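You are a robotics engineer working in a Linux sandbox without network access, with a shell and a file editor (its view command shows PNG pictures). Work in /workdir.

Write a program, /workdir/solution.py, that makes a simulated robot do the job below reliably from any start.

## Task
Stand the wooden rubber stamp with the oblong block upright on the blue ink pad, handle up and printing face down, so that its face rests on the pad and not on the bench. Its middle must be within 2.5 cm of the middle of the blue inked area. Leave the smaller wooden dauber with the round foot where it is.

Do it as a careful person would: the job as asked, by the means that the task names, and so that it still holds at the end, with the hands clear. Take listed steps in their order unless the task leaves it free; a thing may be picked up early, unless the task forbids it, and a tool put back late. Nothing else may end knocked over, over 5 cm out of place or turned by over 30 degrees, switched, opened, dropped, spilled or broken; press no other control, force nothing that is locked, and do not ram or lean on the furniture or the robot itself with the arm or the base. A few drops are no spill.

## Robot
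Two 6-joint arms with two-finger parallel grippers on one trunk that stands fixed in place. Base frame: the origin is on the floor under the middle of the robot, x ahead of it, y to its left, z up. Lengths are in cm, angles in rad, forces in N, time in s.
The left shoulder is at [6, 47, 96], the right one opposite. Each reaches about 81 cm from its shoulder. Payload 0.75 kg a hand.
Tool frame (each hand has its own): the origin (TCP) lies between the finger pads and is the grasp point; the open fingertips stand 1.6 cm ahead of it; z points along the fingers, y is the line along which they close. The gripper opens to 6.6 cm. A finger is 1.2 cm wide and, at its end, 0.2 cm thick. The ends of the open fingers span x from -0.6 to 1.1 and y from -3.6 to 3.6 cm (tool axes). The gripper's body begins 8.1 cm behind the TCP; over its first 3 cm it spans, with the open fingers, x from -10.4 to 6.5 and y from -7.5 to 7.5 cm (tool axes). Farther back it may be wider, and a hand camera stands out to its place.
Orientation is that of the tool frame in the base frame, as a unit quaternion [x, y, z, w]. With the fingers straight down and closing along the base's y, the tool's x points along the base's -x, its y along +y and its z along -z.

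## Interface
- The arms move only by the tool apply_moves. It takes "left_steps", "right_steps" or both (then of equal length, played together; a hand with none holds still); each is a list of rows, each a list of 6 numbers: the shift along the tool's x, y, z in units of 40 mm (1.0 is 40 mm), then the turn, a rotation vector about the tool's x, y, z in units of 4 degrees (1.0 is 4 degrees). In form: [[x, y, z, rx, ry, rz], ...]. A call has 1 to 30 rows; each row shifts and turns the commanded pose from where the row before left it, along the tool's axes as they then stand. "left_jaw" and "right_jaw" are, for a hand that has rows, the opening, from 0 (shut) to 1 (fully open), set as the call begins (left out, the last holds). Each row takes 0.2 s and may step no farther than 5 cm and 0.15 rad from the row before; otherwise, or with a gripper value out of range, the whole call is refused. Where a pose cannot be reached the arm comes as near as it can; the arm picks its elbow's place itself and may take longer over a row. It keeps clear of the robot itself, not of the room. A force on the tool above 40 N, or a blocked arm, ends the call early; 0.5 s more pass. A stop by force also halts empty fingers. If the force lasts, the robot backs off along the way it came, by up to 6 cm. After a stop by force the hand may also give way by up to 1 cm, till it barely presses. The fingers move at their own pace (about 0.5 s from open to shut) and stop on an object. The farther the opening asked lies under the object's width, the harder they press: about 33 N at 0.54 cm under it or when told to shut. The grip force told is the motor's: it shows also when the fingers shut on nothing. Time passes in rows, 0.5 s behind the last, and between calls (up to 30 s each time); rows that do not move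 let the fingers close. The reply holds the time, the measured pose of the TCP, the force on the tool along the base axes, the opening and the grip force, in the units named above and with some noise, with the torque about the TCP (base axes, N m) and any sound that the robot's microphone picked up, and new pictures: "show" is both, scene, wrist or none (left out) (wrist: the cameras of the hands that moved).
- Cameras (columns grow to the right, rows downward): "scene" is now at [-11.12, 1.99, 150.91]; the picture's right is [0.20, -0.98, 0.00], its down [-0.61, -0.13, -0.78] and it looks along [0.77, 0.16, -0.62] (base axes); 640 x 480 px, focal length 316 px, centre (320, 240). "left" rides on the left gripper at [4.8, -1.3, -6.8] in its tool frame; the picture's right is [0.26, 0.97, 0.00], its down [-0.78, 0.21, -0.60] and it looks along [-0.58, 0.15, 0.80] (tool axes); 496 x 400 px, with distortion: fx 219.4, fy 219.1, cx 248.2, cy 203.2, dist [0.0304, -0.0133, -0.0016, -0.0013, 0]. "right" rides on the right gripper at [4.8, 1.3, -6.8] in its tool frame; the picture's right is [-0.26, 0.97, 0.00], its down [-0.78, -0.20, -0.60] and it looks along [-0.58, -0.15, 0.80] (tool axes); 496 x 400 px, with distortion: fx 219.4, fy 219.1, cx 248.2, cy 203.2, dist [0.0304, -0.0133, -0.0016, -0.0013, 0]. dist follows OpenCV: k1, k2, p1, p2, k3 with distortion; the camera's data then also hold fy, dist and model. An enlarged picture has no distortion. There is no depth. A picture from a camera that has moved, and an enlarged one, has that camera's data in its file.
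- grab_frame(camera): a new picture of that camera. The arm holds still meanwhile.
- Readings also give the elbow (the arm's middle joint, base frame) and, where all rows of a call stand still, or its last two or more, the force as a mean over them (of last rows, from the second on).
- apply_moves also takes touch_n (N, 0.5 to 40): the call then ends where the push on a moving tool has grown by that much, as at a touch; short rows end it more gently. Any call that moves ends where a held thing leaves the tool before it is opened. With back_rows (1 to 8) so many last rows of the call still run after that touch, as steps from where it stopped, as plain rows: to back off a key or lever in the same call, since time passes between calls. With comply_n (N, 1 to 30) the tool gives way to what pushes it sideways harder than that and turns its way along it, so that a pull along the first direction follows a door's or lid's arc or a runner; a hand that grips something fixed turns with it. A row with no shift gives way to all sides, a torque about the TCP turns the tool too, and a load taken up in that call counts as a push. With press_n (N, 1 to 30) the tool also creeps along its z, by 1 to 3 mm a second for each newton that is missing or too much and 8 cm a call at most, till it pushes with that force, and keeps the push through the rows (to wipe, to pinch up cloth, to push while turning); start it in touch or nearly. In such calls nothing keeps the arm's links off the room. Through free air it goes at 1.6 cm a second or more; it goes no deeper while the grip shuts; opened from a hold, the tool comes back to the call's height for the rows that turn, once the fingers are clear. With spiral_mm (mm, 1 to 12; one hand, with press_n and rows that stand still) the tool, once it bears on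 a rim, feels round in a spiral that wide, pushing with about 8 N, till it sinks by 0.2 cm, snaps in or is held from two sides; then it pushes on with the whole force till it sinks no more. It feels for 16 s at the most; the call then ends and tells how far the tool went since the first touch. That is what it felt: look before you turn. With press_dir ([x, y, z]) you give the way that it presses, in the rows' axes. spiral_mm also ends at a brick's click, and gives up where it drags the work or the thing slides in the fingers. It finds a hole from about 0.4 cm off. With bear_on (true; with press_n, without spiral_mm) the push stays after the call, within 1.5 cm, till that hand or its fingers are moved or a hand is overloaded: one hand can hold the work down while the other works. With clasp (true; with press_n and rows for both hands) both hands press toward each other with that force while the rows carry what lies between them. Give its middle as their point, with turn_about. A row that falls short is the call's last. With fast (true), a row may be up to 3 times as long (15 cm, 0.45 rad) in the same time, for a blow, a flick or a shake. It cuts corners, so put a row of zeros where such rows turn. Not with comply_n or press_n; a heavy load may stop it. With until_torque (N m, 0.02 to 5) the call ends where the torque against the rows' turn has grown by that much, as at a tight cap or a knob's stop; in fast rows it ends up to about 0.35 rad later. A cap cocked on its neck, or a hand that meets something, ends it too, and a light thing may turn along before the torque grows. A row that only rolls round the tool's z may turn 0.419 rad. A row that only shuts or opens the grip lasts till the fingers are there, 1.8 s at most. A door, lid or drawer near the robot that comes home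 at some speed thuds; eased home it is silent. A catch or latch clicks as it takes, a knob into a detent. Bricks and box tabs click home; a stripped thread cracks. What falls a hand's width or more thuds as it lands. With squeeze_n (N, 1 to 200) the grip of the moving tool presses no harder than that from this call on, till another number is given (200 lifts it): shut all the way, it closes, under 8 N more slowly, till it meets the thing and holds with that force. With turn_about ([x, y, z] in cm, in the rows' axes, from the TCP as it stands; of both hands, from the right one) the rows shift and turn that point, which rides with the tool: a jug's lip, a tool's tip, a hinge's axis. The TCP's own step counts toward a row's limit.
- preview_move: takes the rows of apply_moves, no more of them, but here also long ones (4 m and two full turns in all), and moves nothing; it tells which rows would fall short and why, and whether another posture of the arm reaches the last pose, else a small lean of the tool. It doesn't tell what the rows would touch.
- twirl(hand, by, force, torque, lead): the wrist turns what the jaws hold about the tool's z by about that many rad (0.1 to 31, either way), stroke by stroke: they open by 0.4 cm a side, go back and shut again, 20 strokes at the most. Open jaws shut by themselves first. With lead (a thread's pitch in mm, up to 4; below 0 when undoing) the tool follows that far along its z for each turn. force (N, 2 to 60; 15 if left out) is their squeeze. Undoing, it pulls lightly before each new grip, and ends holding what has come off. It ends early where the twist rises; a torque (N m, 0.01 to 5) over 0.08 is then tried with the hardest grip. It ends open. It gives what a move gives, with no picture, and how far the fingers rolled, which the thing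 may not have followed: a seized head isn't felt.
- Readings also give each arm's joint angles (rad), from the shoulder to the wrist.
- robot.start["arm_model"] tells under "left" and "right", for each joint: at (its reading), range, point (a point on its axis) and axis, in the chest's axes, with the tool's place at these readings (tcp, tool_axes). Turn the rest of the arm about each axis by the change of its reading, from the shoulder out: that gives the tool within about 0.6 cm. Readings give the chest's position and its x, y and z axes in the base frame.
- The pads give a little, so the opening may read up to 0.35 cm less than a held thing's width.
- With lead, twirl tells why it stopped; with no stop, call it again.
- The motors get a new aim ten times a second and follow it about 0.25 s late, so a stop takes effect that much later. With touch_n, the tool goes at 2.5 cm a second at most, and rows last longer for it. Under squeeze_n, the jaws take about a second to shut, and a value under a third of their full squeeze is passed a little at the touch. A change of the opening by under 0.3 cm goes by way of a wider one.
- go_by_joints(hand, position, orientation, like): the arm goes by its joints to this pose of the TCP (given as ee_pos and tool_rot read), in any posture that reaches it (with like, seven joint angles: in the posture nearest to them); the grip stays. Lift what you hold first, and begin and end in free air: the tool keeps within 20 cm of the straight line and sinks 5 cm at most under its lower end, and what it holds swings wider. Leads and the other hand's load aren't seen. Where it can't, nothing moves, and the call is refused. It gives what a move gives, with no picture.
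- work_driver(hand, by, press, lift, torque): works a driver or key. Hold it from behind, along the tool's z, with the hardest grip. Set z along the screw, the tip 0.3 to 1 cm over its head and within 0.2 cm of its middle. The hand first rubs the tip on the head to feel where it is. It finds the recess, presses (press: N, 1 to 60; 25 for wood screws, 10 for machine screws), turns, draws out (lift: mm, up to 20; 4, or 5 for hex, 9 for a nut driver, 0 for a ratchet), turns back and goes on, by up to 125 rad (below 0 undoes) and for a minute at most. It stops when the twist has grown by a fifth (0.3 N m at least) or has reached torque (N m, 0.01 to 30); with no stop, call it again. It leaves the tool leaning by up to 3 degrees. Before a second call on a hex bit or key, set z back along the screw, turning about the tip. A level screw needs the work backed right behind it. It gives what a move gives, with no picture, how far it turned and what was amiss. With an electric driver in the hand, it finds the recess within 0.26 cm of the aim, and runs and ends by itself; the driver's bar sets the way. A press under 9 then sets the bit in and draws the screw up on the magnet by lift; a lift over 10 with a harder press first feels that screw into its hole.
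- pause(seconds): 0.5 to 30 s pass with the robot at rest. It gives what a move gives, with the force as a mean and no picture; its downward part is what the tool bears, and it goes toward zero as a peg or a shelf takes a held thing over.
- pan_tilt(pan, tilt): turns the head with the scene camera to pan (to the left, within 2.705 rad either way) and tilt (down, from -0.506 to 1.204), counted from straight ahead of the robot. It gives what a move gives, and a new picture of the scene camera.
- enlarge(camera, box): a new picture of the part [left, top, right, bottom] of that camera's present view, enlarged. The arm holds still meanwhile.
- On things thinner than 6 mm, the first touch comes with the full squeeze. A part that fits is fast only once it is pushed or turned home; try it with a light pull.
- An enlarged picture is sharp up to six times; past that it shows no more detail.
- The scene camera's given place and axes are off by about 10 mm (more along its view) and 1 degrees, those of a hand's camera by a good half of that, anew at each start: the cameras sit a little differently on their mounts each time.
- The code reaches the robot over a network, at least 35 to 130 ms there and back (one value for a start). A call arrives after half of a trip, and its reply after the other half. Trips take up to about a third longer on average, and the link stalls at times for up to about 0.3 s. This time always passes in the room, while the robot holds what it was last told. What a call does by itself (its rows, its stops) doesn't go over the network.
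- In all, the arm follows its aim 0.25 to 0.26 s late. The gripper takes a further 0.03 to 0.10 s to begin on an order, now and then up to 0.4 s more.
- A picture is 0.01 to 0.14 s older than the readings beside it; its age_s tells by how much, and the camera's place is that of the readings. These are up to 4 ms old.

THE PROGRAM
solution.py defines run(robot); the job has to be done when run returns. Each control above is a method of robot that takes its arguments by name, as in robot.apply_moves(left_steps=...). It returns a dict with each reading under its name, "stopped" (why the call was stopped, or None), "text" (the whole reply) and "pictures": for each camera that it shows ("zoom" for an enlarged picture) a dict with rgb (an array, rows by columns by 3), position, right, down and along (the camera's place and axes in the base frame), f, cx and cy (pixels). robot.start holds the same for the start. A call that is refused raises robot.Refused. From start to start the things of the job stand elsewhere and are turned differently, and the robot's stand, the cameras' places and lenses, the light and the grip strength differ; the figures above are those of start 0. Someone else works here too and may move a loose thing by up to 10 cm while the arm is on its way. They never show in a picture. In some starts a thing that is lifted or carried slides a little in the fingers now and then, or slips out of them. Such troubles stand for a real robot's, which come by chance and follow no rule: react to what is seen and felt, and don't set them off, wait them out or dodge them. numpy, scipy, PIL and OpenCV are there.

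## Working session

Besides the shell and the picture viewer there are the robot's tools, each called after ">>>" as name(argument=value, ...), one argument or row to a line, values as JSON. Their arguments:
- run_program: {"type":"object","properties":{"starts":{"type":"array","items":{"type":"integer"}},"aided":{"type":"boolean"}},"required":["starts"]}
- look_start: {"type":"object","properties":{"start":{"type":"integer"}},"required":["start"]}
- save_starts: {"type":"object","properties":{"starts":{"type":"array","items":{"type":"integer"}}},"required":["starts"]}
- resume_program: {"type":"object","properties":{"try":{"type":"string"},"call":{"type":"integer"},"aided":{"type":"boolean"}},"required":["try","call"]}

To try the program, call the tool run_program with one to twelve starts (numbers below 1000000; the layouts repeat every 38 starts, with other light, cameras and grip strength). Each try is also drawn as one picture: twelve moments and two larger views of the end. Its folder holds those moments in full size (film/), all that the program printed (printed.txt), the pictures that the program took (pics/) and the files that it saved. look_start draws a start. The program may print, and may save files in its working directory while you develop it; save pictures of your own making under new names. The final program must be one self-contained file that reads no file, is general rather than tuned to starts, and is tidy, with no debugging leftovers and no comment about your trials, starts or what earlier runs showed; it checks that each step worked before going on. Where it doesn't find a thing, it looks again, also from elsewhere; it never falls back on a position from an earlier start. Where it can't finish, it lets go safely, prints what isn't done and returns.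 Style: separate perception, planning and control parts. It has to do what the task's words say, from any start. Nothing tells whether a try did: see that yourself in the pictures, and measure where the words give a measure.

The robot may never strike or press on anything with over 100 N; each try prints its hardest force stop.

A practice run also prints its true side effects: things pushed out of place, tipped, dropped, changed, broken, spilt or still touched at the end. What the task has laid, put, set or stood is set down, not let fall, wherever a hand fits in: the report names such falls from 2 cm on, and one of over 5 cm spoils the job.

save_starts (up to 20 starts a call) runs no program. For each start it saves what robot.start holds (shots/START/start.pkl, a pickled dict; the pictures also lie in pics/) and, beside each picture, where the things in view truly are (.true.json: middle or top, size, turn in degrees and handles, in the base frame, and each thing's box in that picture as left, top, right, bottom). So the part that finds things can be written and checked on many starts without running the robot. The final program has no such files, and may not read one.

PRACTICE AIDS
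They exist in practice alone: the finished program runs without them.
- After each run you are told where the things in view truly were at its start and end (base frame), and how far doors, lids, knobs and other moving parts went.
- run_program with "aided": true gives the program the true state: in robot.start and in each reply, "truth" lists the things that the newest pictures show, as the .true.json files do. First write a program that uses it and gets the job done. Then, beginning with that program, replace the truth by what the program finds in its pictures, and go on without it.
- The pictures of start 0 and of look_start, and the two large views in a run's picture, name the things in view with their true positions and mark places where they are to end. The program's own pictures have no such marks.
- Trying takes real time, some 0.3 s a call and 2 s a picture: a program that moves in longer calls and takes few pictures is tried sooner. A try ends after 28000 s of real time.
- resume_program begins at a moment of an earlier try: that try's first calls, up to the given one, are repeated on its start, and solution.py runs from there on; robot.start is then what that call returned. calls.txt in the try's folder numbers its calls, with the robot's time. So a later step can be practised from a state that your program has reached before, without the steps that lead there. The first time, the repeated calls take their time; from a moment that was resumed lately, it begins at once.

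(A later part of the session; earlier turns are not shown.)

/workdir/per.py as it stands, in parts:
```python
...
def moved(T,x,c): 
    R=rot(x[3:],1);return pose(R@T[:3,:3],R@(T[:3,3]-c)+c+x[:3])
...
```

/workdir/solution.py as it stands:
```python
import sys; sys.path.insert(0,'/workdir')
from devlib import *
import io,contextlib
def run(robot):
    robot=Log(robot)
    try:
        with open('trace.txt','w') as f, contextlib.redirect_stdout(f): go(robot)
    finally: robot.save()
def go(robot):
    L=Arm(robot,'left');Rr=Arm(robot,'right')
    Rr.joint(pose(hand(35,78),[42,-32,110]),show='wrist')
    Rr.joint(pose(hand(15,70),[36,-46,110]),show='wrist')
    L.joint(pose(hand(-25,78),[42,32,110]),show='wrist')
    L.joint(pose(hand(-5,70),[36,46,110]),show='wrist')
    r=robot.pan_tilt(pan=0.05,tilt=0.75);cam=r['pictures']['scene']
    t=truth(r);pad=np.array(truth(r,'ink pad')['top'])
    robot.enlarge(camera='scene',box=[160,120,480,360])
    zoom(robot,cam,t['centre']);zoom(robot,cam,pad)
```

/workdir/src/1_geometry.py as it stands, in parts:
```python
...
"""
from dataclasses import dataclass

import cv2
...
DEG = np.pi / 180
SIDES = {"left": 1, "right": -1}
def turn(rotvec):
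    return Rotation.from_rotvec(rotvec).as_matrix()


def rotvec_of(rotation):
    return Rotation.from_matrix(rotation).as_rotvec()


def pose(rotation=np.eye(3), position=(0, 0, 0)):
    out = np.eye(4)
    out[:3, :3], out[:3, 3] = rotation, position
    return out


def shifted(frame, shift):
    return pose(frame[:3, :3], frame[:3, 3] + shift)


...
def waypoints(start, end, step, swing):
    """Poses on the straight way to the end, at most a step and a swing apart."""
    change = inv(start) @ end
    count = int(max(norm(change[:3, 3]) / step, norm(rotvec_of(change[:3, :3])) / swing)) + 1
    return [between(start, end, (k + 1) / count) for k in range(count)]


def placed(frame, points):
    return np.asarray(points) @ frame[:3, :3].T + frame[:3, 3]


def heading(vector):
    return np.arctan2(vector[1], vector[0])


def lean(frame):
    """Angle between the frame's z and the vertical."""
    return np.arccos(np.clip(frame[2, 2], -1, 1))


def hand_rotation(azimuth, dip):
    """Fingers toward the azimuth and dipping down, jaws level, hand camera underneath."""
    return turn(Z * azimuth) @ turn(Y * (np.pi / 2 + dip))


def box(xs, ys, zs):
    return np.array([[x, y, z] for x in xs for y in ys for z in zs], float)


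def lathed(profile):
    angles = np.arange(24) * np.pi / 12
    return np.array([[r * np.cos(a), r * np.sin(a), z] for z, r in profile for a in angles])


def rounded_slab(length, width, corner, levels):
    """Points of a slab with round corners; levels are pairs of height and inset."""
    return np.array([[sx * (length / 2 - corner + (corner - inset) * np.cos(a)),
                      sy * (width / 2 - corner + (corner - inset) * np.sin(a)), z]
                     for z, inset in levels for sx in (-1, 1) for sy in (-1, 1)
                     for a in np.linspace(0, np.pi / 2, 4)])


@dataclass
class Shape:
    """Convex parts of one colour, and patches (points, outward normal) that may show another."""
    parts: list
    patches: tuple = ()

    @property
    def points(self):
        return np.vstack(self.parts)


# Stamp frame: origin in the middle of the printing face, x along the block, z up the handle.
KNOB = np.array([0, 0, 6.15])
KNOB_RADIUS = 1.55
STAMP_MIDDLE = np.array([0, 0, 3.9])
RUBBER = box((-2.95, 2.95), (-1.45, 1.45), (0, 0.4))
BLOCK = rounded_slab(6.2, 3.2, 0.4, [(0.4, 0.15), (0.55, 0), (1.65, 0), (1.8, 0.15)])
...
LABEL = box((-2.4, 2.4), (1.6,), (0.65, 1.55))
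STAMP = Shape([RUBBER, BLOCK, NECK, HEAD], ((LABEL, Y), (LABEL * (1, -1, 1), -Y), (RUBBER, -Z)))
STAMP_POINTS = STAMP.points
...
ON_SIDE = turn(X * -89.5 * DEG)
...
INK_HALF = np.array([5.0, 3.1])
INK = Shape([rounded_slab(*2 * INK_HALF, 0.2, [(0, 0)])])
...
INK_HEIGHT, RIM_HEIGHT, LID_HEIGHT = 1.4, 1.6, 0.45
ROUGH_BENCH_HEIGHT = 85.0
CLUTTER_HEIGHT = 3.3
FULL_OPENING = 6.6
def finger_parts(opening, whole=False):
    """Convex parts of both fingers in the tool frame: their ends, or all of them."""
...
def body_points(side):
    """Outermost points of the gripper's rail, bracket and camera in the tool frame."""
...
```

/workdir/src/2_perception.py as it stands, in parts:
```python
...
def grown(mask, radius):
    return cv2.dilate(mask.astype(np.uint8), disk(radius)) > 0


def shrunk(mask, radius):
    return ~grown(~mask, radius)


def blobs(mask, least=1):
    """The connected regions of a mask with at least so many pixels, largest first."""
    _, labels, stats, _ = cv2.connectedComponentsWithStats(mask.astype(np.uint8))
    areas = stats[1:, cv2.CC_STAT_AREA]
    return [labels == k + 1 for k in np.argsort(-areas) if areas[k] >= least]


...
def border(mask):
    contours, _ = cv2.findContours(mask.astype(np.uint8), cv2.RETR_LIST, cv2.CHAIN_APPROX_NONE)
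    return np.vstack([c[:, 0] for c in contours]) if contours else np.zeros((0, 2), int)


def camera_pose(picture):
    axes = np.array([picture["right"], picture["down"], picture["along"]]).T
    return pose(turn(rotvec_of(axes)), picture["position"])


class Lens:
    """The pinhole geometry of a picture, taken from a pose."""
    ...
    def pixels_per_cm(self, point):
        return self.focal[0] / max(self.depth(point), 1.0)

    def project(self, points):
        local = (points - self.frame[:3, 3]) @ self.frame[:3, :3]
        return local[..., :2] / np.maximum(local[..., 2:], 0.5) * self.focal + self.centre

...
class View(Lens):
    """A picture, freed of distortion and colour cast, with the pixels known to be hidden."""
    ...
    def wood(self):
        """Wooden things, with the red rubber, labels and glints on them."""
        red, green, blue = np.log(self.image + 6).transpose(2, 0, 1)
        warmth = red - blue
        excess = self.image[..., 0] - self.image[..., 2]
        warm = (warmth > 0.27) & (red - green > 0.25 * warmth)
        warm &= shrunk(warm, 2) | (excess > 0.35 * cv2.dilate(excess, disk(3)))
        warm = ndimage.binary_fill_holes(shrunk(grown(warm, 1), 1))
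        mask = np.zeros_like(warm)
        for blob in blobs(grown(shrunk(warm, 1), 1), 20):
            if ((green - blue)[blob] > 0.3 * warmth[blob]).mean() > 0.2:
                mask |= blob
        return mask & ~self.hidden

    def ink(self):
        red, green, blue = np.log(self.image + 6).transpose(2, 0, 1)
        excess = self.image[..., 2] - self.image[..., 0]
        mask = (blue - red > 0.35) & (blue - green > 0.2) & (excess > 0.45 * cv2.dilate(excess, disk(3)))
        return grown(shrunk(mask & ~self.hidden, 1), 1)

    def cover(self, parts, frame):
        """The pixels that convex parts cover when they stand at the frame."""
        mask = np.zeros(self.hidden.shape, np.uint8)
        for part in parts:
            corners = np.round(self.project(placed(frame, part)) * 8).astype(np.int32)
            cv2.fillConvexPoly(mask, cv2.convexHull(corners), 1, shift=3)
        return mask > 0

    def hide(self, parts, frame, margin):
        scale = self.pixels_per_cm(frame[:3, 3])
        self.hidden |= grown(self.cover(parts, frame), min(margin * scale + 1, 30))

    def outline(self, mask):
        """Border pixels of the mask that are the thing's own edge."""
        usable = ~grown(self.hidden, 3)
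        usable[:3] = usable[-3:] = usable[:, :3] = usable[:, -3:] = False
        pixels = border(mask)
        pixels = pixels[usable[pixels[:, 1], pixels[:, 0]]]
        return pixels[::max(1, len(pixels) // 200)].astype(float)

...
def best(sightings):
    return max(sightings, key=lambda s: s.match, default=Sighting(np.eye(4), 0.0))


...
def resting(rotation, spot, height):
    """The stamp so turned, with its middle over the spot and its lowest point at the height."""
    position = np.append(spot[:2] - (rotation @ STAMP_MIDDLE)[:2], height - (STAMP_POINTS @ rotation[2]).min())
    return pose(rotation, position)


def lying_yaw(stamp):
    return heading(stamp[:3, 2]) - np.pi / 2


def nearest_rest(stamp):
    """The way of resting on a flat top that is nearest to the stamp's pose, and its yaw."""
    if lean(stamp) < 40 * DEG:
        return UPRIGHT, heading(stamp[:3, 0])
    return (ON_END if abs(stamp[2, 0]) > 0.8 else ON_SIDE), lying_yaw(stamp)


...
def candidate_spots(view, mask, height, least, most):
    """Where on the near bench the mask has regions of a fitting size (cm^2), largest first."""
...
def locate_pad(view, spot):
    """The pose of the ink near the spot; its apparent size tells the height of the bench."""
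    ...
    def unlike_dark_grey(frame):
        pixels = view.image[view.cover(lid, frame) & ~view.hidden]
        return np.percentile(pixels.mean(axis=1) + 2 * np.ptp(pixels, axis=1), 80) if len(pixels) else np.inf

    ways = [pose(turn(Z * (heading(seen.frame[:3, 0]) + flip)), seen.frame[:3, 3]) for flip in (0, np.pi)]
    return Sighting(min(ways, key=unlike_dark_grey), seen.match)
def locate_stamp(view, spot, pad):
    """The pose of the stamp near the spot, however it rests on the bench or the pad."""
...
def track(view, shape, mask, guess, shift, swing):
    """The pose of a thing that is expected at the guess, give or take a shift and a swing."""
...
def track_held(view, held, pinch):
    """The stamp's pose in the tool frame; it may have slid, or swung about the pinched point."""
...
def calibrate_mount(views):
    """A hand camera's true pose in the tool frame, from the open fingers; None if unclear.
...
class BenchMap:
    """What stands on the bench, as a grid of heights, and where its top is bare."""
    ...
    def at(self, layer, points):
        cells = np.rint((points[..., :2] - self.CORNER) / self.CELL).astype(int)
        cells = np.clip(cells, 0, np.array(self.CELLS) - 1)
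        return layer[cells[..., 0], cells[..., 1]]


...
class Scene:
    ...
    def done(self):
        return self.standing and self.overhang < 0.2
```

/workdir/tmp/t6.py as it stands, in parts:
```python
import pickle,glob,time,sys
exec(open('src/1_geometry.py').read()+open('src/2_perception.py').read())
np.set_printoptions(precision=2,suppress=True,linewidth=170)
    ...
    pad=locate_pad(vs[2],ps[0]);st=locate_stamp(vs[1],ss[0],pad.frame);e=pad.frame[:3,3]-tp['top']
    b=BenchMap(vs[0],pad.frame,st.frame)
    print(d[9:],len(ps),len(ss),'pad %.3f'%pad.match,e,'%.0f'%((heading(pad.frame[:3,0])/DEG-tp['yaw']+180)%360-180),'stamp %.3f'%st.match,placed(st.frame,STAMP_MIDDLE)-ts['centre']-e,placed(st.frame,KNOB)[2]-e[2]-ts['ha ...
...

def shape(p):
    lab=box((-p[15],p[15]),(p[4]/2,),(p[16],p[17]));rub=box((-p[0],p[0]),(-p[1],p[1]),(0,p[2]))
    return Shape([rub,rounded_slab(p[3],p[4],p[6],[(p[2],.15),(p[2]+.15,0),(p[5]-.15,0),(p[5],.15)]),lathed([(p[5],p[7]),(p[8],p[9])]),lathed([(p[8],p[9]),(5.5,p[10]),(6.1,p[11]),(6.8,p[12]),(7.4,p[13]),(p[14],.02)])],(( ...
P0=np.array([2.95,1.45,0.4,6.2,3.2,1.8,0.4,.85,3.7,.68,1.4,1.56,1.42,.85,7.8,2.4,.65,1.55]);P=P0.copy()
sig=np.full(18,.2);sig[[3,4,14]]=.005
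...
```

View /workdir/tmp/a.png

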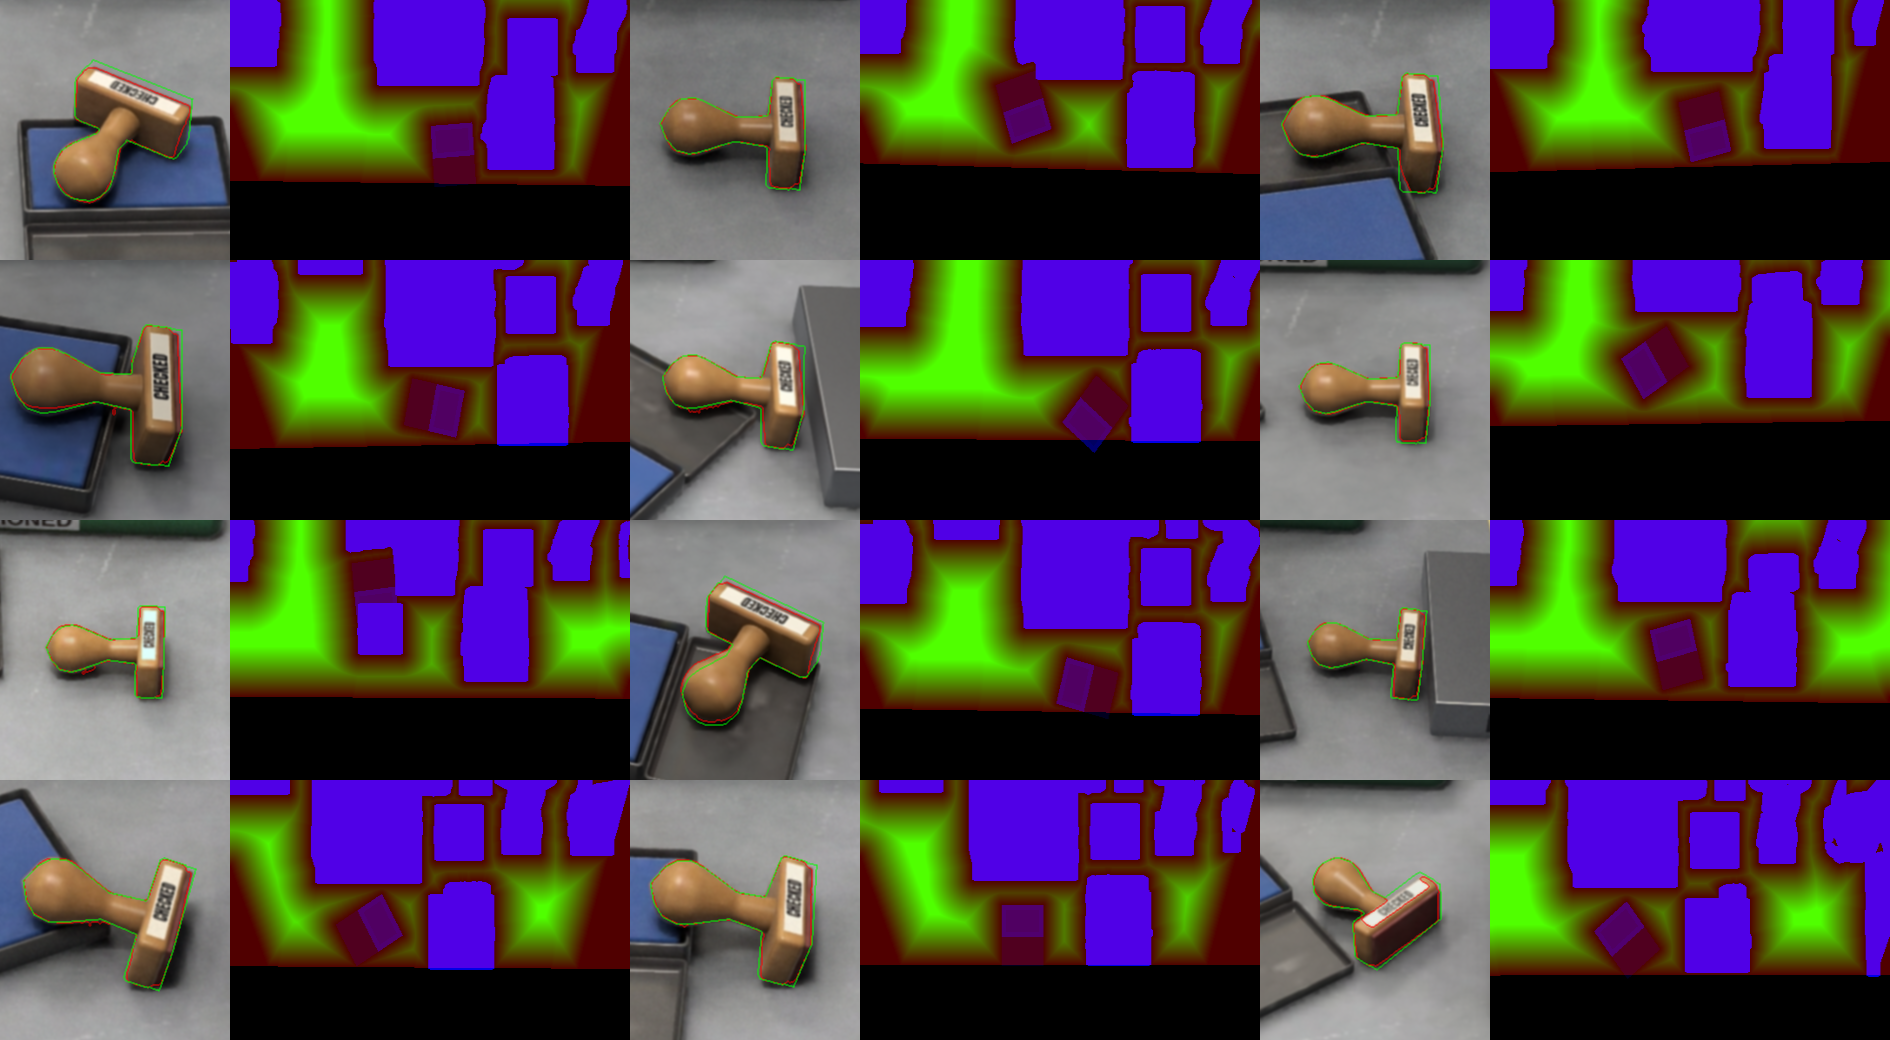

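```bash
cd /workdir && python - <<'EOF'
g=open('src/1_geometry.py').read()
a=g.index('RUBBER = box');b=g.index('STAMP = Shape')
g=g[:a]+'''RUBBER = box((-2.88, 2.88), (-1.3, 1.3), (0, 0.32))
BLOCK = rounded_slab(6.2, 3.2, 0.35, [(0.32, 0.15), (0.47, 0), (1.5, 0), (1.65, 0.15)])
NECK = lathed([(1.65, 0.89), (3.55, 0.72)])
HEAD = lathed([(3.55, 0.72), (5.5, 1.48), (6.1, 1.59), (6.8, 1.5), (7.4, 0.88), (7.8, 0.02)])
LABEL = box((-2.5, 2.5), (1.6,), (0.5, 1.45))
'''+g[b:]
g=g.replace('KNOB_RADIUS = 1.55','KNOB_RADIUS = 1.6').replace('[0, 0, 6.15]','[0, 0, 6.2]')
open('src/1_geometry.py','w').write(g)
p=open('src/2_perception.py').read()
p=p.replace('''        warm = ndimage.binary_fill_holes(shrunk(grown(warm, 1), 1))
        mask = np.zeros_like(warm)
        for blob in blobs(grown(shrunk(warm, 1), 1), 20):
            if ((green - blue)[blob] > 0.3 * warmth[blob]).mean() > 0.2:
                mask |= blob
''','''        warm = shrunk(grown(warm, 1), 1)
        mask = np.zeros_like(warm)
        for blob in blobs(grown(shrunk(ndimage.binary_fill_holes(warm), 1), 1), 20):
            if ((green - blue)[blob] > 0.3 * warmth[blob]).mean() > 0.2:
                labels = blobs(blob & ~warm, 0.04 * blob.sum())
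                mask |= blob & ~np.any(labels, axis=0)
''').replace('"""Wooden things, with the red rubber, labels and glints on them."""','"""Wooden things, with their red rubber and small glints but without their labels."""')
open('src/2_perception.py','w').write(p)
t=open('tmp/t6.py').read()
t=t.replace('P0=np.array([2.95,1.45,0.4,6.2,3.2,1.8,0.4,.85,3.7,.68,1.4,1.56,1.42,.85,7.8,2.4,.65,1.55])','P0=np.array([2.88,1.3,0.32,6.2,3.2,1.65,0.35,.89,3.55,.72,1.48,1.59,1.5,.88,7.8,2.5,.5,1.45])')
t=t.replace("    b=BenchMap","""    if d.endswith('24'):
        for fl in (0,np.pi):
            F=pad.frame@pose(turn(Z*fl));c=vs[2].cover([box((-4.5, 4.5), (4.5, 10.0), (-1.0,))],F);px=vs[2].image[c&~vs[2].hidden];print(c.sum(),len(px),np.median(px,axis=0),vs[2].cast)
    b=BenchMap""")
open('tmp/t6.py','w').write(t)
EOF
python tmp/t6.py
```

```text
start1 3 1 pad 0.974 [ 0.73 -0.55 -0.36] -1 stamp 0.935 [0.1  0.07 0.09] -0.032848669801921915 yaw 62/63 tilt 93/91 roll 3 1.1s
start11 1 1 pad 0.981 [-0.34  0.14  0.84] -1 stamp 0.948 [-0.33 -0.12  0.02] 0.042955460180294835 yaw -1/0 tilt 90/89 roll -0 1.2s
start13 2 1 pad 0.984 [-0.15 -0.33  0.01] 1 stamp 0.950 [0.27 0.03 0.08] 0.02878989442852742 yaw 1/1 tilt 86/86 roll -1 1.3s
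start14 2 1 pad 0.978 [ 0.36 -0.27  0.94] 0 stamp 0.932 [ 0.12 -0.11  0.04] -0.02410302564004496 yaw 1/-1 tilt 82/81 roll 11 1.5s
start16 2 1 pad 0.979 [ 1.44 -1.6   1.08] -1 stamp 0.956 [ 0.14 -0.08  0.09] 0.04851393957986261 yaw -5/-4 tilt 86/85 roll -1 1.3s
start18 2 1 pad 0.980 [ 0.49 -1.31  0.17] 0 stamp 0.947 [ 0.47 -0.02  0.04] 0.061044888993080804 yaw -0/0 tilt 90/89 roll 0 1.2s
5150 5150 [39.49 60.47 45.03] [1.14 0.97 0.88]
6928 6928 [117.88 112.72 106.74] [1.14 0.97 0.88]
start24 1 1 pad 0.981 [2.89 1.32 1.67] -179 stamp 0.947 [-0.32 -0.16  0.01] 0.030420350797925266 yaw 1/0 tilt 90/89 roll 0 1.4s
start25 2 1 pad 0.984 [-1.48 -1.44 -0.35] -1 stamp 0.941 [-0.22 -0.02  0.07] 0.01345842744930792 yaw 57/58 tilt 96/95 roll 1 1.1s
start27 2 1 pad 0.976 [ 1.54 -0.26 -0.66] -1 stamp 0.947 [-0.12 -0.11  0.03] 0.053848188470112746 yaw -5/-4 tilt 90/89 roll -0 1.4s
start34 1 1 pad 0.983 [-0.24  0.22 -0.07] 0 stamp 0.967 [-0.06 -0.13  0.16] 0.24306823596054983 yaw -5/-5 tilt 73/74 roll -0 1.5s
start5 1 1 pad 0.983 [ 0.11  2.34 -1.27] -0 stamp 0.958 [ 0.03 -0.13  0.15] 0.27957652495399543 yaw 1/0 tilt 71/73 roll -1 1.4s
start7 1 1 pad 0.975 [-2.28  1.31 -1.05] -0 stamp 0.939 [ 0.14 -0.12  0.02] 0.035340701786452655 yaw -39/-39 tilt 90/89 roll 0 1.3s
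[2.84 1.26 0.35 6.2  3.2  1.63 0.41 0.9  3.54 0.72 1.48 1.59 1.5  0.9  7.8  2.47 0.55 1.46] 207.35892368222954 348.64524948768144
[[ 1.47 -0.07 -1.28  0.01  0.25  0.21]
 [ 0.72 -0.06 -0.6   1.42 -0.97  0.27]
 [ 0.01 -0.01 -0.01  0.45 -1.26  0.29]
 [ 0.51 -0.04 -0.46  0.57 -1.08  0.35]
 [ 0.17 -0.04 -0.15  0.43 -1.35  0.33]
 [ 0.78 -0.03 -0.6   0.16 -1.11  0.2 ]
 [ 0.27  0.01 -0.22  2.31 -2.31  0.32]
 [ 0.18 -0.02 -0.15  0.46  0.31  0.15]
 [ 0.32 -0.03 -0.28  1.52 -1.11  0.19]
 [ 0.63  0.1  -0.58  0.12 -0.69 -0.04]
 [ 0.58  0.04 -0.53  0.49 -1.1   0.05]
 [ 0.43  0.06 -0.42  1.49 -0.43 -0.15]]
```

```bash
cd /workdir && python - <<'EOF'
p=open('src/2_perception.py').read()
p=p.replace('''        pixels = view.image[view.cover(lid, frame) & ~view.hidden]
        return np.percentile(pixels.mean(axis=1) + 2 * np.ptp(pixels, axis=1), 80) if len(pixels) else np.inf
''','''        pixels = view.image[view.cover(lid, frame) & ~view.hidden]
        off = np.log((pixels + 1) / (np.median(view.image) * LID_SHADE + 1))
        return np.mean(np.abs(off.mean(axis=1)) + 3 * np.ptp(off, axis=1)) if len(pixels) else np.inf
''')
open('src/2_perception.py','w').write(p)
g=open('src/1_geometry.py').read()
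g=g.replace('ROUGH_BENCH_HEIGHT = 85.0','LID_SHADE = np.array([0.6, 0.57, 0.54])\nROUGH_BENCH_HEIGHT = 85.0')
open('src/1_geometry.py','w').write(g)
t=open('tmp/t6.py').read()
t=t[:t.index('def shape(p)')].replace("if d.endswith('24'):","if 1:").replace('np.median(px,axis=0),vs[2].cast','np.median(px,axis=0)/np.median(vs[2].image)')
open('tmp/t6.py','w').write(t)
EOF
python tmp/t6.py | cut -c1-70; python - <<'EOF'
import pickle
log=pickle.load(open('/workdir/runs/005_start0/log.pkl','rb'))
print(log[0][2].keys()); print(log[3][2]['text']); print({k:v for k,v in log[0][2]['pictures']['left'].items() if k!='rgb'})
import glob
seen=set()
for f in glob.glob('/workdir/runs/00[345]*/log.pkl'):
    for n,kw,r in pickle.load(open(f,'rb')):
        if r.get('stopped') or 'commanded' in r['text']:
            s=(r.get('stopped'),[l for l in r['text'].split('\n') if not l.startswith(('left_','right_','chest','clock','head'))].__str__()[:600])
            if s[0] not in seen: print(s)
            seen.add(s[0])
EOF
```

```text
14414 14414 [0.75 0.72 0.69]
10380 3905 [1.17 1.17 1.17]
start1 3 1 pad 0.974 [ 0.73 -0.55 -0.36] -1 stamp 0.935 [0.1  0.07 0.0
8900 8900 [0.71 0.69 0.67]
12055 12055 [1.14 1.14 1.14]
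start11 1 1 pad 0.981 [-0.34  0.14  0.84] -1 stamp 0.948 [-0.33 -0.12 
12354 8600 [0.73 0.71 0.68]
17060 17060 [0.83 0.84 0.84]
start13 2 1 pad 0.984 [-0.15 -0.33  0.01] 1 stamp 0.950 [0.27 0.03 0.0
14487 14487 [1.02 0.99 0.94]
15829 10534 [1.16 1.16 1.17]
start14 2 1 pad 0.978 [ 0.36 -0.27  0.94] 0 stamp 0.932 [ 0.12 -0.11  
9881 8616 [0.98 0.93 0.88]
12694 12694 [0.68 0.69 0.73]
start16 2 1 pad 0.979 [ 1.44 -1.6   1.08] -1 stamp 0.956 [ 0.14 -0.08 
8167 8167 [0.62 0.6  0.57]
9504 9504 [1.03 1.03 1.02]
start18 2 1 pad 0.980 [ 0.49 -1.31  0.17] 0 stamp 0.947 [ 0.47 -0.02  
6928 6928 [0.73 0.7  0.66]
5150 5150 [0.25 0.38 0.28]
start24 1 1 pad 0.981 [2.89 1.32 1.67] 1 stamp 0.947 [-0.32 -0.16  0.0
13566 9134 [0.67 0.65 0.62]
12244 12244 [1.29 1.29 1.28]
start25 2 1 pad 0.984 [-1.48 -1.44 -0.35] -1 stamp 0.941 [-0.22 -0.02 
7957 7957 [0.77 0.74 0.71]
5857 5857 [1.14 1.14 1.14]
start27 2 1 pad 0.976 [ 1.54 -0.26 -0.66] -1 stamp 0.947 [-0.12 -0.11 
14221 14221 [0.85 0.82 0.79]
12227 8875 [1.3  1.29 1.28]
start34 1 1 pad 0.983 [-0.24  0.22 -0.07] 0 stamp 0.967 [-0.06 -0.13  
16278 16278 [0.84 0.81 0.77]
11791 11718 [1.16 1.16 1.15]
start5 1 1 pad 0.983 [ 0.11  2.34 -1.27] -0 stamp 0.958 [ 0.03 -0.13  
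9918 9918 [0.85 0.82 0.77]
7581 7581 [1.14 1.15 1.13]
start7 1 1 pad 0.975 [-2.28  1.31 -1.05] -0 stamp 0.939 [ 0.14 -0.12  
dict_keys(['stopped', 'text', 'clock', 'left_ee_pos', 'left_tool_rot', 'left_ft_force', 'left_torque', 'left_gripper_width', 'left_finger_force', 'left_joint angles', 'left_elbow', 'right_ee_pos', 'right_tool_rot', 'right_ft_force', 'right_torque', 'right_gripper_width', 'right_finger_force', 'right_joint angles', 'right_elbow', 'chest position', 'chest axes', 'head pan, tilt', 'truth', 'pictures', 'arm_model'])
clock: 7.0
left_ee_pos: [39.91, 41.96, 109.41]
left_tool_rot: [0.083, 0.964, -0.028, 0.25]
left_ft_force: [12.9, -2.6, 5.7]
left_torque: [0.05, 0.41, 0.05]
left_gripper_width: 6.6
left_finger_force: 0.1
left_joint angles: [0.127, -0.374, 0.0, 1.918, 0.038, 1.091, -0.052]
left_elbow: [0.71, 47.7, 126.11]
right_ee_pos: [30.05, -47.02, 115.84]
right_tool_rot: [0.002, 1.0, -0.001, -0.003]
right_ft_force: [1.9, 0.1, 1.1]
right_torque: [-0.09, 0.05, -0.02]
right_gripper_width: 6.6
right_finger_force: 0.0
right_joint angles: [0.0, -0.337, 0.0, 1.585, -0.002, 1.901, 0.003]
right_elbow: [1.68, -47.0, 126.3]
chest position: [0.01, -0.01, 96.0]
chest axes: [[1.0, 0.0, 0.0], [0.0, 1.0, 0.0], [0.0, 0.0, 1.0]]
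head pan, tilt: [0.098, 0.719]
{'position': array([ 26.46,  26.77, 120.94]), 'right': array([-0.2537,  0.9673,  0.0071]), 'down': array([0.7797, 0.2002, 0.5932]), 'along': array([ 0.5724,  0.156 , -0.805 ]), 'f': 219.4, 'cx': 248.2, 'cy': 203.2, 'fy': 219.1, 'dist': array([ 0.0304, -0.0133, -0.0016, -0.0013,  0.    ]), 'model': 'radial', 'age_s': 0.041}
('stopped in row 1 (left hand): the force on the tool passed its limit at 41 N (the readings are from after the stop); the commanded pose is now the measured one', '["left joints allow a turn about the tool\'s z of: [1.396, -4.538]", \'stops so far: 1, the hardest at 41 N\', \'stopped in row 1 (left hand): the force on the tool passed its limit at 41 N (the readings are from after the stop); the commanded pose is now the measured one\']')
('stopped in row 1 (left hand): the force on the tool passed its limit at 40 N (the readings are from after the stop); the commanded pose is now the measured one', '["left joints allow a turn about the tool\'s z of: [1.396, -4.538]", \'stops so far: 1, the hardest at 40 N\', \'stopped in row 1 (left hand): the force on the tool passed its limit at 40 N (the readings are from after the stop); the commanded pose is now the measured one\']')
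```

```bash
cd /workdir && python - <<'EOF'
p=open('src/2_perception.py').read()
p=p.replace('''        off = np.log((pixels + 1) / (np.median(view.image) * LID_SHADE + 1))
        return np.mean(np.abs(off.mean(axis=1)) + 3 * np.ptp(off, axis=1)) if len(pixels) else np.inf
''','''        off = np.log((pixels + 1) / (np.percentile(view.image[..., 1], 80) * LID_SHADE + 1))
        return np.mean(np.abs(off.mean(axis=1)) + 6 * np.ptp(off, axis=1)) if len(pixels) else np.inf
''')
open('src/2_perception.py','w').write(p)
g=open('src/1_geometry.py').read()
g=g.replace('[0.6, 0.57, 0.54]','[0.645, 0.62, 0.592]')
open('src/1_geometry.py','w').write(g)
EOF
cat > src/3_planning.py <<'EOF'
# ======================================================================================
# Planning
# ======================================================================================

UPPER_ARM, ELBOW_OFFSET = np.hypot(5.955, 30.0), np.arctan2(5.955, 30.0)
FOREARM, HAND = 30.0, 20.0
PLANNED_REACH, FULL_REACH = 59.7, 60.1
JOINT_LOW = np.array([-1.4, -1.5, 0.0, -2.0, 0.28, -2.92])
JOINT_HIGH = np.array([1.4, 1.2, 2.6, 2.0, 2.1, 2.92])
LEAST_DIP = 25 * DEG
LEG_COST = 3.0


def shoulder(side):
    return np.array([6.0, 47.0 * SIDES[side], 96.0])


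def wrist_offset(side, tools):
    return tools[..., :3, 3] - HAND * tools[..., :3, 2] - shoulder(side)


def tool_pose(side, joints):
    swivel = turn(Z * joints[0])
    upper = swivel @ turn(Y * (joints[1] + ELBOW_OFFSET))
    fore = swivel @ turn(Y * (joints[1] + joints[2] - np.pi / 2))
    hand = fore @ turn(X * joints[3]) @ turn(Y * joints[4]) @ turn(X * joints[5]) @ turn(Y * np.pi / 2)
    return pose(hand, shoulder(side) + UPPER_ARM * upper[:, 2] + FOREARM * fore[:, 0] + HAND * hand[:, 2])


def posture(side, tools):
    """Joint angles for tool poses; a wrist beyond reach is drawn toward the shoulder."""
    wrist = wrist_offset(side, tools)
    reach = np.minimum(norm(wrist, axis=-1), FULL_REACH)
    swivel = np.arctan2(wrist[..., 1], wrist[..., 0])
    bend = np.arccos((reach ** 2 - UPPER_ARM ** 2 - FOREARM ** 2) / (2 * UPPER_ARM * FOREARM))
    upper = (np.arctan2(norm(wrist[..., :2], axis=-1), wrist[..., 2])
             - np.arctan2(FOREARM * np.sin(bend), UPPER_ARM + FOREARM * np.cos(bend)))
    pitch = upper + bend - np.pi / 2
    ahead = np.stack([np.cos(swivel) * np.cos(pitch), np.sin(swivel) * np.cos(pitch), -np.sin(pitch)], -1)
    aside = np.stack([-np.sin(swivel), np.cos(swivel), np.zeros_like(swivel)], -1)
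    hand = np.stack([ahead, aside, np.cross(ahead, aside)], -2) @ tools[..., :3, :3]
    return np.stack([swivel, upper - ELBOW_OFFSET, bend + ELBOW_OFFSET,
                     np.arctan2(hand[..., 1, 2], -hand[..., 2, 2]),
                     np.arccos(np.clip(hand[..., 0, 2], -1, 1)),
                     np.arctan2(hand[..., 0, 1], -hand[..., 0, 0])], -1)


class Slack:
    """How an arm's readings differ from where its hand is seen to be in the scene."""

    def __init__(self):
        self.rotation, self.shift = np.eye(3), np.zeros(3)

    def as_read(self, tools):
        readings = tools.copy()
        readings[..., :3, :3] = self.rotation @ tools[..., :3, :3]
        readings[..., :3, 3] += self.shift
        return readings

    def as_seen(self, reading):
        return pose(self.rotation.T @ reading[:3, :3], reading[:3, 3] - self.shift)

    def learn(self, reading, in_scene, in_tool, anchor, trust):
        """Learn from a thing that the hand sees; its anchor point is matched exactly."""
        rotation = reading[:3, :3] @ in_tool[:3, :3] @ in_scene[:3, :3].T
        self.rotation = turn(trust * rotvec_of(rotation @ self.rotation.T)) @ self.rotation
        self.shift = self.shift + placed(self.as_seen(reading) @ in_tool, anchor) - placed(in_scene, anchor)


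def hand_points(side, tools, openings):
    """Points of the fingers and of the gripper's body, for each tool pose."""
    rotations, positions = tools[..., :3, :3].swapaxes(-1, -2), tools[..., None, :3, 3]
    finger = np.unique(np.vstack(finger_parts(0, whole=True)[3:]), axis=0)
    spread = np.asarray(openings)[..., None, None] * Y / 2
    fingers = np.concatenate([finger + spread, (finger + spread) * (1, -1, 1), finger + spread / 2,
                              (finger + spread / 2) * (1, -1, 1)], axis=-2)
    return fingers @ rotations + positions, body_points(side) @ rotations + positions


@dataclass
class Grasp:
    """A way to take the stamp, in the stamp's frame."""
    tool: np.ndarray  # the tool's pose as the fingers begin to close
    grip: np.ndarray  # its pose once the fingers have squared the stamp
    pinch: np.ndarray  # the point between the pads
    opening: float
    width: float
    cost: float


def knob_grasps(stamp, step, dips, depths, openings):
    """Grasps of the knob with level jaws that close about square to the handle."""
    grasps = []
    for azimuth in lying_yaw(stamp) + np.arange(90, 450, step) * DEG:
        skew = abs(np.arcsin(turn(Z * azimuth)[:, 1] @ stamp[:3, 2])) / DEG
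        if skew > 25:
            continue
        for dip, depth, opening in product(dips, depths, openings):
            rotation = stamp[:3, :3].T @ hand_rotation(azimuth, dip * DEG)
            tool = pose(rotation, KNOB - rotation @ (0.2, 0, depth))
            cost = (skew / 18) ** 2 + 2 * (depth - 0.3) ** 2 + 0.5 * (5.2 - opening)
            grasps.append(Grasp(tool, tool, KNOB, opening, 2 * KNOB_RADIUS, cost))
    return grasps


def block_grasps(stamp, step, dips, rises):
    """Grasps of a lying stamp by one end of its block, between the face and the back."""
    grasps = []
    if nearest_rest(stamp)[0] is ON_SIDE:
        for end, skew, dip, rise in product((0, 180), np.arange(-24, 25, step), dips, rises):
            pinch = np.array([-2.4 * np.cos(end * DEG), -rise, BLOCK_THICKNESS / 2])
            rotations = [ON_SIDE.T @ hand_rotation((end + extra) * DEG, dip * DEG) for extra in (skew, 0)]
            tool, grip = (pose(rotation, pinch - rotation @ (0.1, 0, 0.5)) for rotation in rotations)
            grasps.append(Grasp(tool, grip, pinch, 4.2, BLOCK_THICKNESS, (skew / 18) ** 2 + rise))
    return grasps


def clear_of_block(side, tools, openings):
    """Whether the open hand, at poses in the stamp's frame, keeps off the block."""
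    points = np.concatenate(hand_points(side, tools, openings), axis=-2)
    half = np.array([3.1, 1.6, BLOCK_THICKNESS / 2])
    return (np.abs(points - Z * half[2]) - half).max(axis=-1).min(axis=-1) > 0.5


@dataclass
class Placement:
    tool: np.ndarray
    on_pad: bool
    cost: float


@dataclass
class Leg:
    side: str
    grasp: Grasp
    cost: float


class Planner:
    """Rates the places where the stamp can be set down by the cost of finishing from there."""

    def __init__(self, scene, slacks):
        self.scene, self.bench, self.slacks = scene, scene.bench, slacks
        self.goals, self.goal_costs = self._goals()
        self.relays, self.relay_costs = self._relays()

    def clearance(self, points, layer):
        return (points[..., 2] - self.bench.at(layer, points)).min(axis=-1)

    def strain(self, side, tools, openings):
        """The cost of holding the tool at these poses; infinite where it cannot be done."""
        readings = self.slacks[side].as_read(tools)
        reach = norm(wrist_offset(side, readings), axis=-1)
        near = (reach < PLANNED_REACH) & (tools[..., 2, 2] < -np.sin(LEAST_DIP))
        joints = posture(side, readings[near])
        margin = np.minimum(joints - JOINT_LOW, JOINT_HIGH - joints).min(axis=-1)
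        fingers, body = hand_points(side, tools[near], np.broadcast_to(openings, near.shape)[near])
        tips = self.clearance(fingers, self.bench.heights)
        below = self.clearance(body, self.bench.heights)
        around = self.clearance(body, self.bench.wide_heights)
        cost = ((np.maximum(reach[near] - 55, 0) / 4) ** 2 + 5 * np.maximum(0.1 - margin, 0)
                + 5 * np.maximum(0.5 - tips, 0) + 20 * np.maximum(0.1 - tips, 0)
                + 0.8 * np.maximum(2 - below, 0) ** 2 + np.maximum(1 - around, 0))
        costs = np.full(near.shape, np.inf)
        costs[near] = np.where((margin > 0) & (tips > -0.3) & (below > 0.3), cost, np.inf)
        return costs

    def _goals(self):
        pad = self.scene.pad
        shifts = [(0, 0, 0), (1.2, 0, 0), (-1.2, 0, 0), (0, 0.9, 0), (0, -0.9, 0)]
        goals = np.array([pad @ pose(turn(Z * yaw * DEG), shift) for yaw in range(0, 360, 5) for shift in shifts])
        spare = -np.array([overhang(pad, goal) for goal in goals])
        return goals, 1.5 * norm(goals[:, :3, 3] - pad[:3, 3], axis=1) + 1.5 * np.maximum(1.2 - spare, 0) ** 2

    def _relays(self):
        """Bare spots to lay the stamp down for a new grasp, rated by value iteration."""
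        bench, rest = self.bench, nearest_rest(self.scene.stamp)[0]
        spots = np.array(list(product(range(45, 76, 3), range(-36, 55, 3), (0,))), float)
        room, inland = bench.at(bench.room, spots), bench.at(bench.inland, spots)
        risk = 0.4 * np.maximum(8.5 - room, 0) + 0.2 * np.maximum(10 - inland, 0)
        risk += 0.015 * norm(spots[:, :2] - self.scene.stamp[:2, 3], axis=1)
        free = (room > 6) & (inland > 7)
        turned = [resting(turn(Z * yaw * DEG) @ rest, np.zeros(2), bench.level) for yaw in range(0, 360, 15)]
        relays = np.array([shifted(frame, spot) for spot in spots[free] for frame in turned]).reshape(-1, 4, 4)
        risk = np.repeat(risk[free], len(turned))

        dips = (38, 46, 54, 70)
        grasps = knob_grasps(turned[0], 15, dips, (0.5,), (5.2,)) + block_grasps(turned[0], 24, dips, (0.2,))
        tools, grips, openings, widths, costs = (np.array([getattr(grasp, name) for grasp in grasps])
                                                 for name in ("tool", "grip", "opening", "width", "cost"))
        take, lay, stand = [], [], []
        for side in SIDES:
            take.append(self.strain(side, relays[:, None] @ tools, openings) + costs)
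            lay.append(self.strain(side, relays[:, None] @ grips, widths))
            stand.append(self.strain(side, self.goals[:, None] @ grips, widths) + self.goal_costs[:, None])
        take, lay, stand = np.hstack(take), np.hstack(lay), np.hstack(stand).min(axis=0)
        values = np.full(len(relays), np.inf)
        for _ in range(3):
            onward = np.minimum(stand, (lay + values[:, None]).min(axis=0, initial=np.inf))
            values = LEG_COST + risk + (take + onward).min(axis=1)
        return relays[np.isfinite(values)], values[np.isfinite(values)]

    def placement(self, side, grip, width, near=None, on_pad=(True, False)):
        """The best place to set down the stamp so gripped, preferring tool poses near a given one."""
        options = []
        for kind in on_pad:
            targets, values = (self.goals, self.goal_costs) if kind else (self.relays, self.relay_costs)
            tools = targets @ grip
            costs = self.strain(side, tools, width) + values
            if near is not None:
                costs += 0.6 * np.abs(self.posture(side, tools) - self.posture(side, near)).sum(axis=1)
                costs += 0.1 * norm(tools[:, :2, 3] - near[:2, 3], axis=1)
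            options += [Placement(tools[k], kind, costs[k]) for k in np.argsort(costs)[:1] if costs[k] < np.inf]
        return min(options, key=lambda option: option.cost, default=None)

    def next_leg(self, failures=(), side_in_use=None):
        """The arm and grasp that begin the cheapest chain; grasps like failed ones cost more."""
        stamp, dips = self.scene.stamp, (33, 37, 41, 45, 50, 55, 60, 70, 80)
        step = 10 if lean(stamp) < 40 * DEG else 4
        by_knob = knob_grasps(stamp, step, dips, (0.3, 0.5, 0.8, 1.1), (5.2, 4.3))
        grasps = by_knob + block_grasps(stamp, 4, dips, (0.2, 0.5, 0.9))
        tools, openings, costs = (np.array([getattr(grasp, name) for grasp in grasps])
                                  for name in ("tool", "opening", "cost"))
        choice = Leg(None, None, np.inf)
        for side in SIDES:
            takes = self.strain(side, stamp @ tools, openings) + costs + (side_in_use not in (None, side))
            takes[:len(by_knob)][~clear_of_block(side, tools, openings)[:len(by_knob)]] = np.inf
            for failed in failures:
                takes += 1.5 * (failed.side == side) * np.exp(-(norm(tools - failed.grasp.tool, axis=(1, 2))) ** 2)
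            for k in np.argsort(takes)[:400]:
                if takes[k] >= choice.cost:
                    break
                placement = self.placement(side, grasps[k].grip, grasps[k].width)
                if placement and takes[k] + placement.cost < choice.cost:
                    choice = Leg(side, grasps[k], takes[k] + placement.cost)
        return choice if choice.grasp else None

    def posture(self, side, tools):
        return posture(side, self.slacks[side].as_read(tools))

    def pad_viewpoint(self, side, placement, view):
        """A pose near the placement, over the bench, from which the loaded hand sees most of the ink."""
        rim = placed(self.scene.pad, box(np.linspace(-1, 1, 7), np.linspace(-1, 1, 5), (0,)) * (*INK_HALF, 0))
        tools = np.array([shifted(placement.tool, turn(Z * angle * DEG) @ (radius, 0, 4.5))
                          for radius in (3, 6, 9) for angle in range(0, 360, 30)])
        seen = np.array([view.visible(placed(inv(tool), rim)).mean() for tool in tools])
        near_edge = np.maximum(6 - self.bench.at(self.bench.inland, tools[:, :3, 3]), 0)
        detour = np.abs(self.posture(side, tools) - self.posture(side, placement.tool)).sum(axis=1)
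        strain = np.minimum(self.strain(side, tools, 2 * KNOB_RADIUS), 20)
        return tools[np.argmin(0.1 * strain + 0.1 * near_edge + 0.1 * detour - seen)]

    def route(self, side, start, tool, held=None):
        """Postures from the start to the tool pose; the shoulder lifts hand and load over what is in the way."""
        def air(joints):
            frame = self.slacks[side].as_seen(tool_pose(side, joints))
            load = [] if held is None else [placed(frame @ held, STAMP_POINTS)]
            return self.clearance(np.vstack([*hand_points(side, frame, FULL_OPENING), *load]), self.bench.wide_heights)

        postures = sweep(side, start, self.posture(side, tool))
        along = np.linspace(0, 1, len(postures) + 1)[1:]
        first, last = min(air(start), 3.0), min(air(postures[-1]), 3.0)
        wanted = np.interp(along, (0, 0.2, 0.8, 1), (first, 3.0, 3.0, last))
        lifts = np.maximum(wanted - [air(joints) for joints in postures], 0)
        rows = np.arange(len(lifts))
        lifts = (lifts[:, None] - 0.8 * np.abs(rows[:, None] - rows)).max(axis=0)
        return [raised(side, joints, lift) for joints, lift in zip(postures, lifts)] + postures[-1:]


def raised(side, joints, height):
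    """The posture with the tool lifted by the shoulder alone."""
    lever = norm((tool_pose(side, joints)[:3, 3] - shoulder(side))[:2])
    return joints - np.eye(6)[1] * height / lever


def sweep(side, start, end):
    """Postures on the way from joint angles to joint angles, easing in and out."""
    distance = norm(tool_pose(side, end)[:3, 3] - tool_pose(side, start)[:3, 3])
    count = int(max(distance / 2.2, norm(end - start) / 0.1)) + 3
    return [start + (end - start) * np.sin(share * np.pi / 2) ** 2 for share in np.linspace(0, 1, count + 1)[1:]]


EOF
cat > src/4_control.py <<'EOF'
# ======================================================================================
# Control
# ======================================================================================

# How far each joint comes to rest from its command, when it last moved down and up.
FRICTION_LAG = np.array([[0.003, 0.024, 0.006, 0.002, 0.014, 0.002],
                         [-0.003, -0.005, -0.012, -0.002, 0.003, -0.002]])
APPROACH = ((3.0, 2.0, 0.7), (0.8, 0.9, 0.4), (0.0, 0.0, 0.28))  # back, up and tolerance
MOST_ROUNDS = 14


class Setback(Exception):
    """A step did not work out, so the bench has to be looked at anew."""


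class Arm:
    """Moves one arm through postures, making up for the friction in its joints."""

    def __init__(self, robot, side):
        self.robot, self.side = robot, side
        self.read(robot.start)
        self.command = self.reading
        self.lag, self.way = FRICTION_LAG.copy(), np.zeros(6, int)
        self.slack = Slack()
        self.mount = inv(self.reading) @ camera_pose(robot.start["pictures"][side])

    def read(self, reply):
        self.reading = pose(Rotation.from_quat(reply[f"{self.side}_tool_rot"]).as_matrix(),
                            reply[f"{self.side}_ee_pos"])
        mirror = -SIDES[self.side]
        self.joints = np.delete(reply[f"{self.side}_joint angles"], 2) * (mirror, 1, 1, mirror, 1, mirror)
        self.opening = reply[f"{self.side}_gripper_width"]

    @property
    def tool(self):
        return self.slack.as_seen(self.reading)

    def send(self, aims, opening=None):
        """Lead the commanded pose through the aims and let the arm settle."""
        frames = [self.command]
        for aim in aims + aims[-1:]:
            frames += waypoints(frames[-1], aim, 4.5, 0.14)
        changes = [inv(before) @ after for before, after in zip(frames, frames[1:])]
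        rows = [np.r_[change[:3, 3] / 4, rotvec_of(change[:3, :3]) / (4 * DEG)].tolist() for change in changes]
        jaw = {} if opening is None else {f"{self.side}_jaw": opening / FULL_OPENING}
        for first in range(0, len(rows), 30):
            reply = self.robot.apply_moves(**{f"{self.side}_steps": rows[first:first + 30]}, **jaw)
            self.read(reply)
            self.command = frames[min(first + 30, len(rows))]
            if reply["stopped"] or "commanded pose is now" in reply["text"]:
                self.command = self.reading
                raise Setback(reply["stopped"] or "the arm fell short of its aim")

    def play(self, postures, opening=None):
        aims, last = [], self.joints
        for joints in postures:
            moves = np.abs(joints - last) > 0.001
            self.way, last = np.where(moves, joints > last, self.way), np.where(moves, joints, last)
            aims.append(joints - self.lag[self.way, range(6)])
        self.send([tool_pose(self.side, aim) for aim in aims], opening)
        self.lag[self.way, range(6)] = self.joints - aims[-1]
        self.lag = np.clip(self.lag, FRICTION_LAG - 0.02, FRICTION_LAG + 0.02)

    def swing(self, tool, opening=None):
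        self.play(sweep(self.side, self.joints, posture(self.side, tool)), opening)

    def glide(self, tool, step=0.6):
        self.play([posture(self.side, self.slack.as_read(frame)) for frame in waypoints(self.tool, tool, step, 0.06)])

    def rise(self, height):
        self.play([raised(self.side, self.joints, lift) for lift in np.linspace(0, height, int(height) + 3)[1:]])

    def creep(self, shift):
        self.send([shifted(self.command, shift / 2), shifted(self.command, shift)])

    def set_opening(self, opening):
        self.send([self.command] * 3, opening)

    def look(self):
        """What the hand's camera sees, in the tool frame, with the fingers masked."""
        reply = self.robot.grab_frame(camera=self.side)
        view = View(reply["pictures"][self.side], self.mount)
        view.hide(finger_parts(self.opening, whole=True), np.eye(4), 0.1)
        return view

    def park(self):
        self.swing(pose(hand_rotation(-10 * DEG * SIDES[self.side], 70 * DEG), (36, 48 * SIDES[self.side], 110)),
                   FULL_OPENING)

    def calibrate(self):
        """Find how the camera sits on the hand, from the fingers against changing backgrounds."""
        sign = SIDES[self.side]
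        views = [View(self.robot.start["pictures"][self.side], self.mount)]
        for azimuth, dip, x, y in ((25, 78, 42, 32), (10, 70, 38, 46), (30, 85, 48, 26), (5, 80, 48, 40)):
            self.swing(pose(hand_rotation(-sign * azimuth * DEG, dip * DEG), (x, sign * y, 110)), FULL_OPENING)
            views.append(self.look())
            mount = calibrate_mount(views) if len(views) > 2 else None
            if mount is not None:
                self.mount = mount
                return


class Surveyor:
    """Finds the pad and the stamp with the head, or else from above with a hand."""

    def __init__(self, robot, arms):
        self.robot, self.arms = robot, arms

    def survey(self):
        for pan in (0.14, 0.5, -0.25):
            scene = self.study("scene", self.robot.pan_tilt(pan=pan, tilt=0.75))
            if scene:
                return scene
        for side, arm in self.arms.items():
            arm.swing(pose(hand_rotation(-20 * DEG * SIDES[side], 88 * DEG), (48, 26 * SIDES[side], 112)))
            scene = self.study(side, self.robot.grab_frame(camera=side))
            arm.park()
            if scene:
                return scene
        return None

    def study(self, camera, reply):
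        picture = reply["pictures"][camera]
        lens = Lens(picture, camera_pose(picture))

        def enlarged(middle, half_width, cast=None):
            half = lens.size * min(max(half_width / lens.size[0], 1 / 12), 0.5)
            middle = np.clip(middle, half, lens.size - half)
            corners = [int(round(edge)) for edge in (*(middle - half), *(middle + half))]
            zoom = self.robot.enlarge(camera=camera, box=corners)["pictures"]["zoom"]
            return View(zoom, camera_pose(zoom), cast)

        def find(spots, locate):
            found = best([])
            for spot in spots:
                close = enlarged(lens.project(spot), 14 * lens.pixels_per_cm(spot), wide.cast)
                found = best([found, locate(close, spot)])
                if found.match > 0.85:
                    break
            return found.frame if found.match > 0.75 else None

        wide = enlarged(lens.size / 2, 0.66 * lens.focal[0] if camera == "scene" else np.inf)
        pad = find(candidate_spots(wide, wide.ink(), ROUGH_BENCH_HEIGHT + INK_HEIGHT, 4, 80), locate_pad)
        if pad is None:
            return None
        stamp = find(candidate_spots(wide, wide.wood(), pad[2, 3] + 0.5, 5, 50),
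                     lambda view, spot: locate_stamp(view, spot, pad))
        return None if stamp is None else Scene(pad, stamp, BenchMap(wide, pad, stamp))


class Transfer:
    """One leg: take the stamp, carry it and set it down, checking each step by sight and feel."""

    def __init__(self, arms, planner, leg, failures):
        self.arms, self.planner, self.scene, self.leg, self.failures = arms, planner, planner.scene, leg, failures
        self.held = None

    @property
    def arm(self):
        return self.arms[self.leg.side]

    def carry_out(self):
        self.hover()
        self.approach()
        self.take()
        placement = self.carry()
        self.set_down(placement)
        self.let_go()

    def travel(self, tool, opening=None):
        self.arm.play(self.planner.route(self.leg.side, self.arm.joints, tool, self.held), opening)

    def grasp_pose(self, back, up):
        tool = self.scene.stamp @ self.leg.grasp.tool
        return shifted(tool, up * Z - back * tool[:3, 2])

    def sight(self, name, shape, frame, anchor, view, mask, shift, trust):
        """Correct the arm's slack from a thing in the hand's view, unless that thing has moved."""
        guess = inv(self.arm.tool) @ frame
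        seen = track(view, shape, mask, guess, shift, 0.1)
        jump = norm(placed(seen.frame, anchor) - placed(guess, anchor))
        twist = norm(rotvec_of(seen.frame[:3, :3] @ guess[:3, :3].T))
        if seen.match < 0.75 or jump > 1.8 * shift or twist > 16 * DEG:
            raise Setback(f"the {name} is not where it was")
        self.arm.slack.learn(self.arm.reading, frame, seen.frame, anchor, trust)

    def sight_stamp(self, shift, trust):
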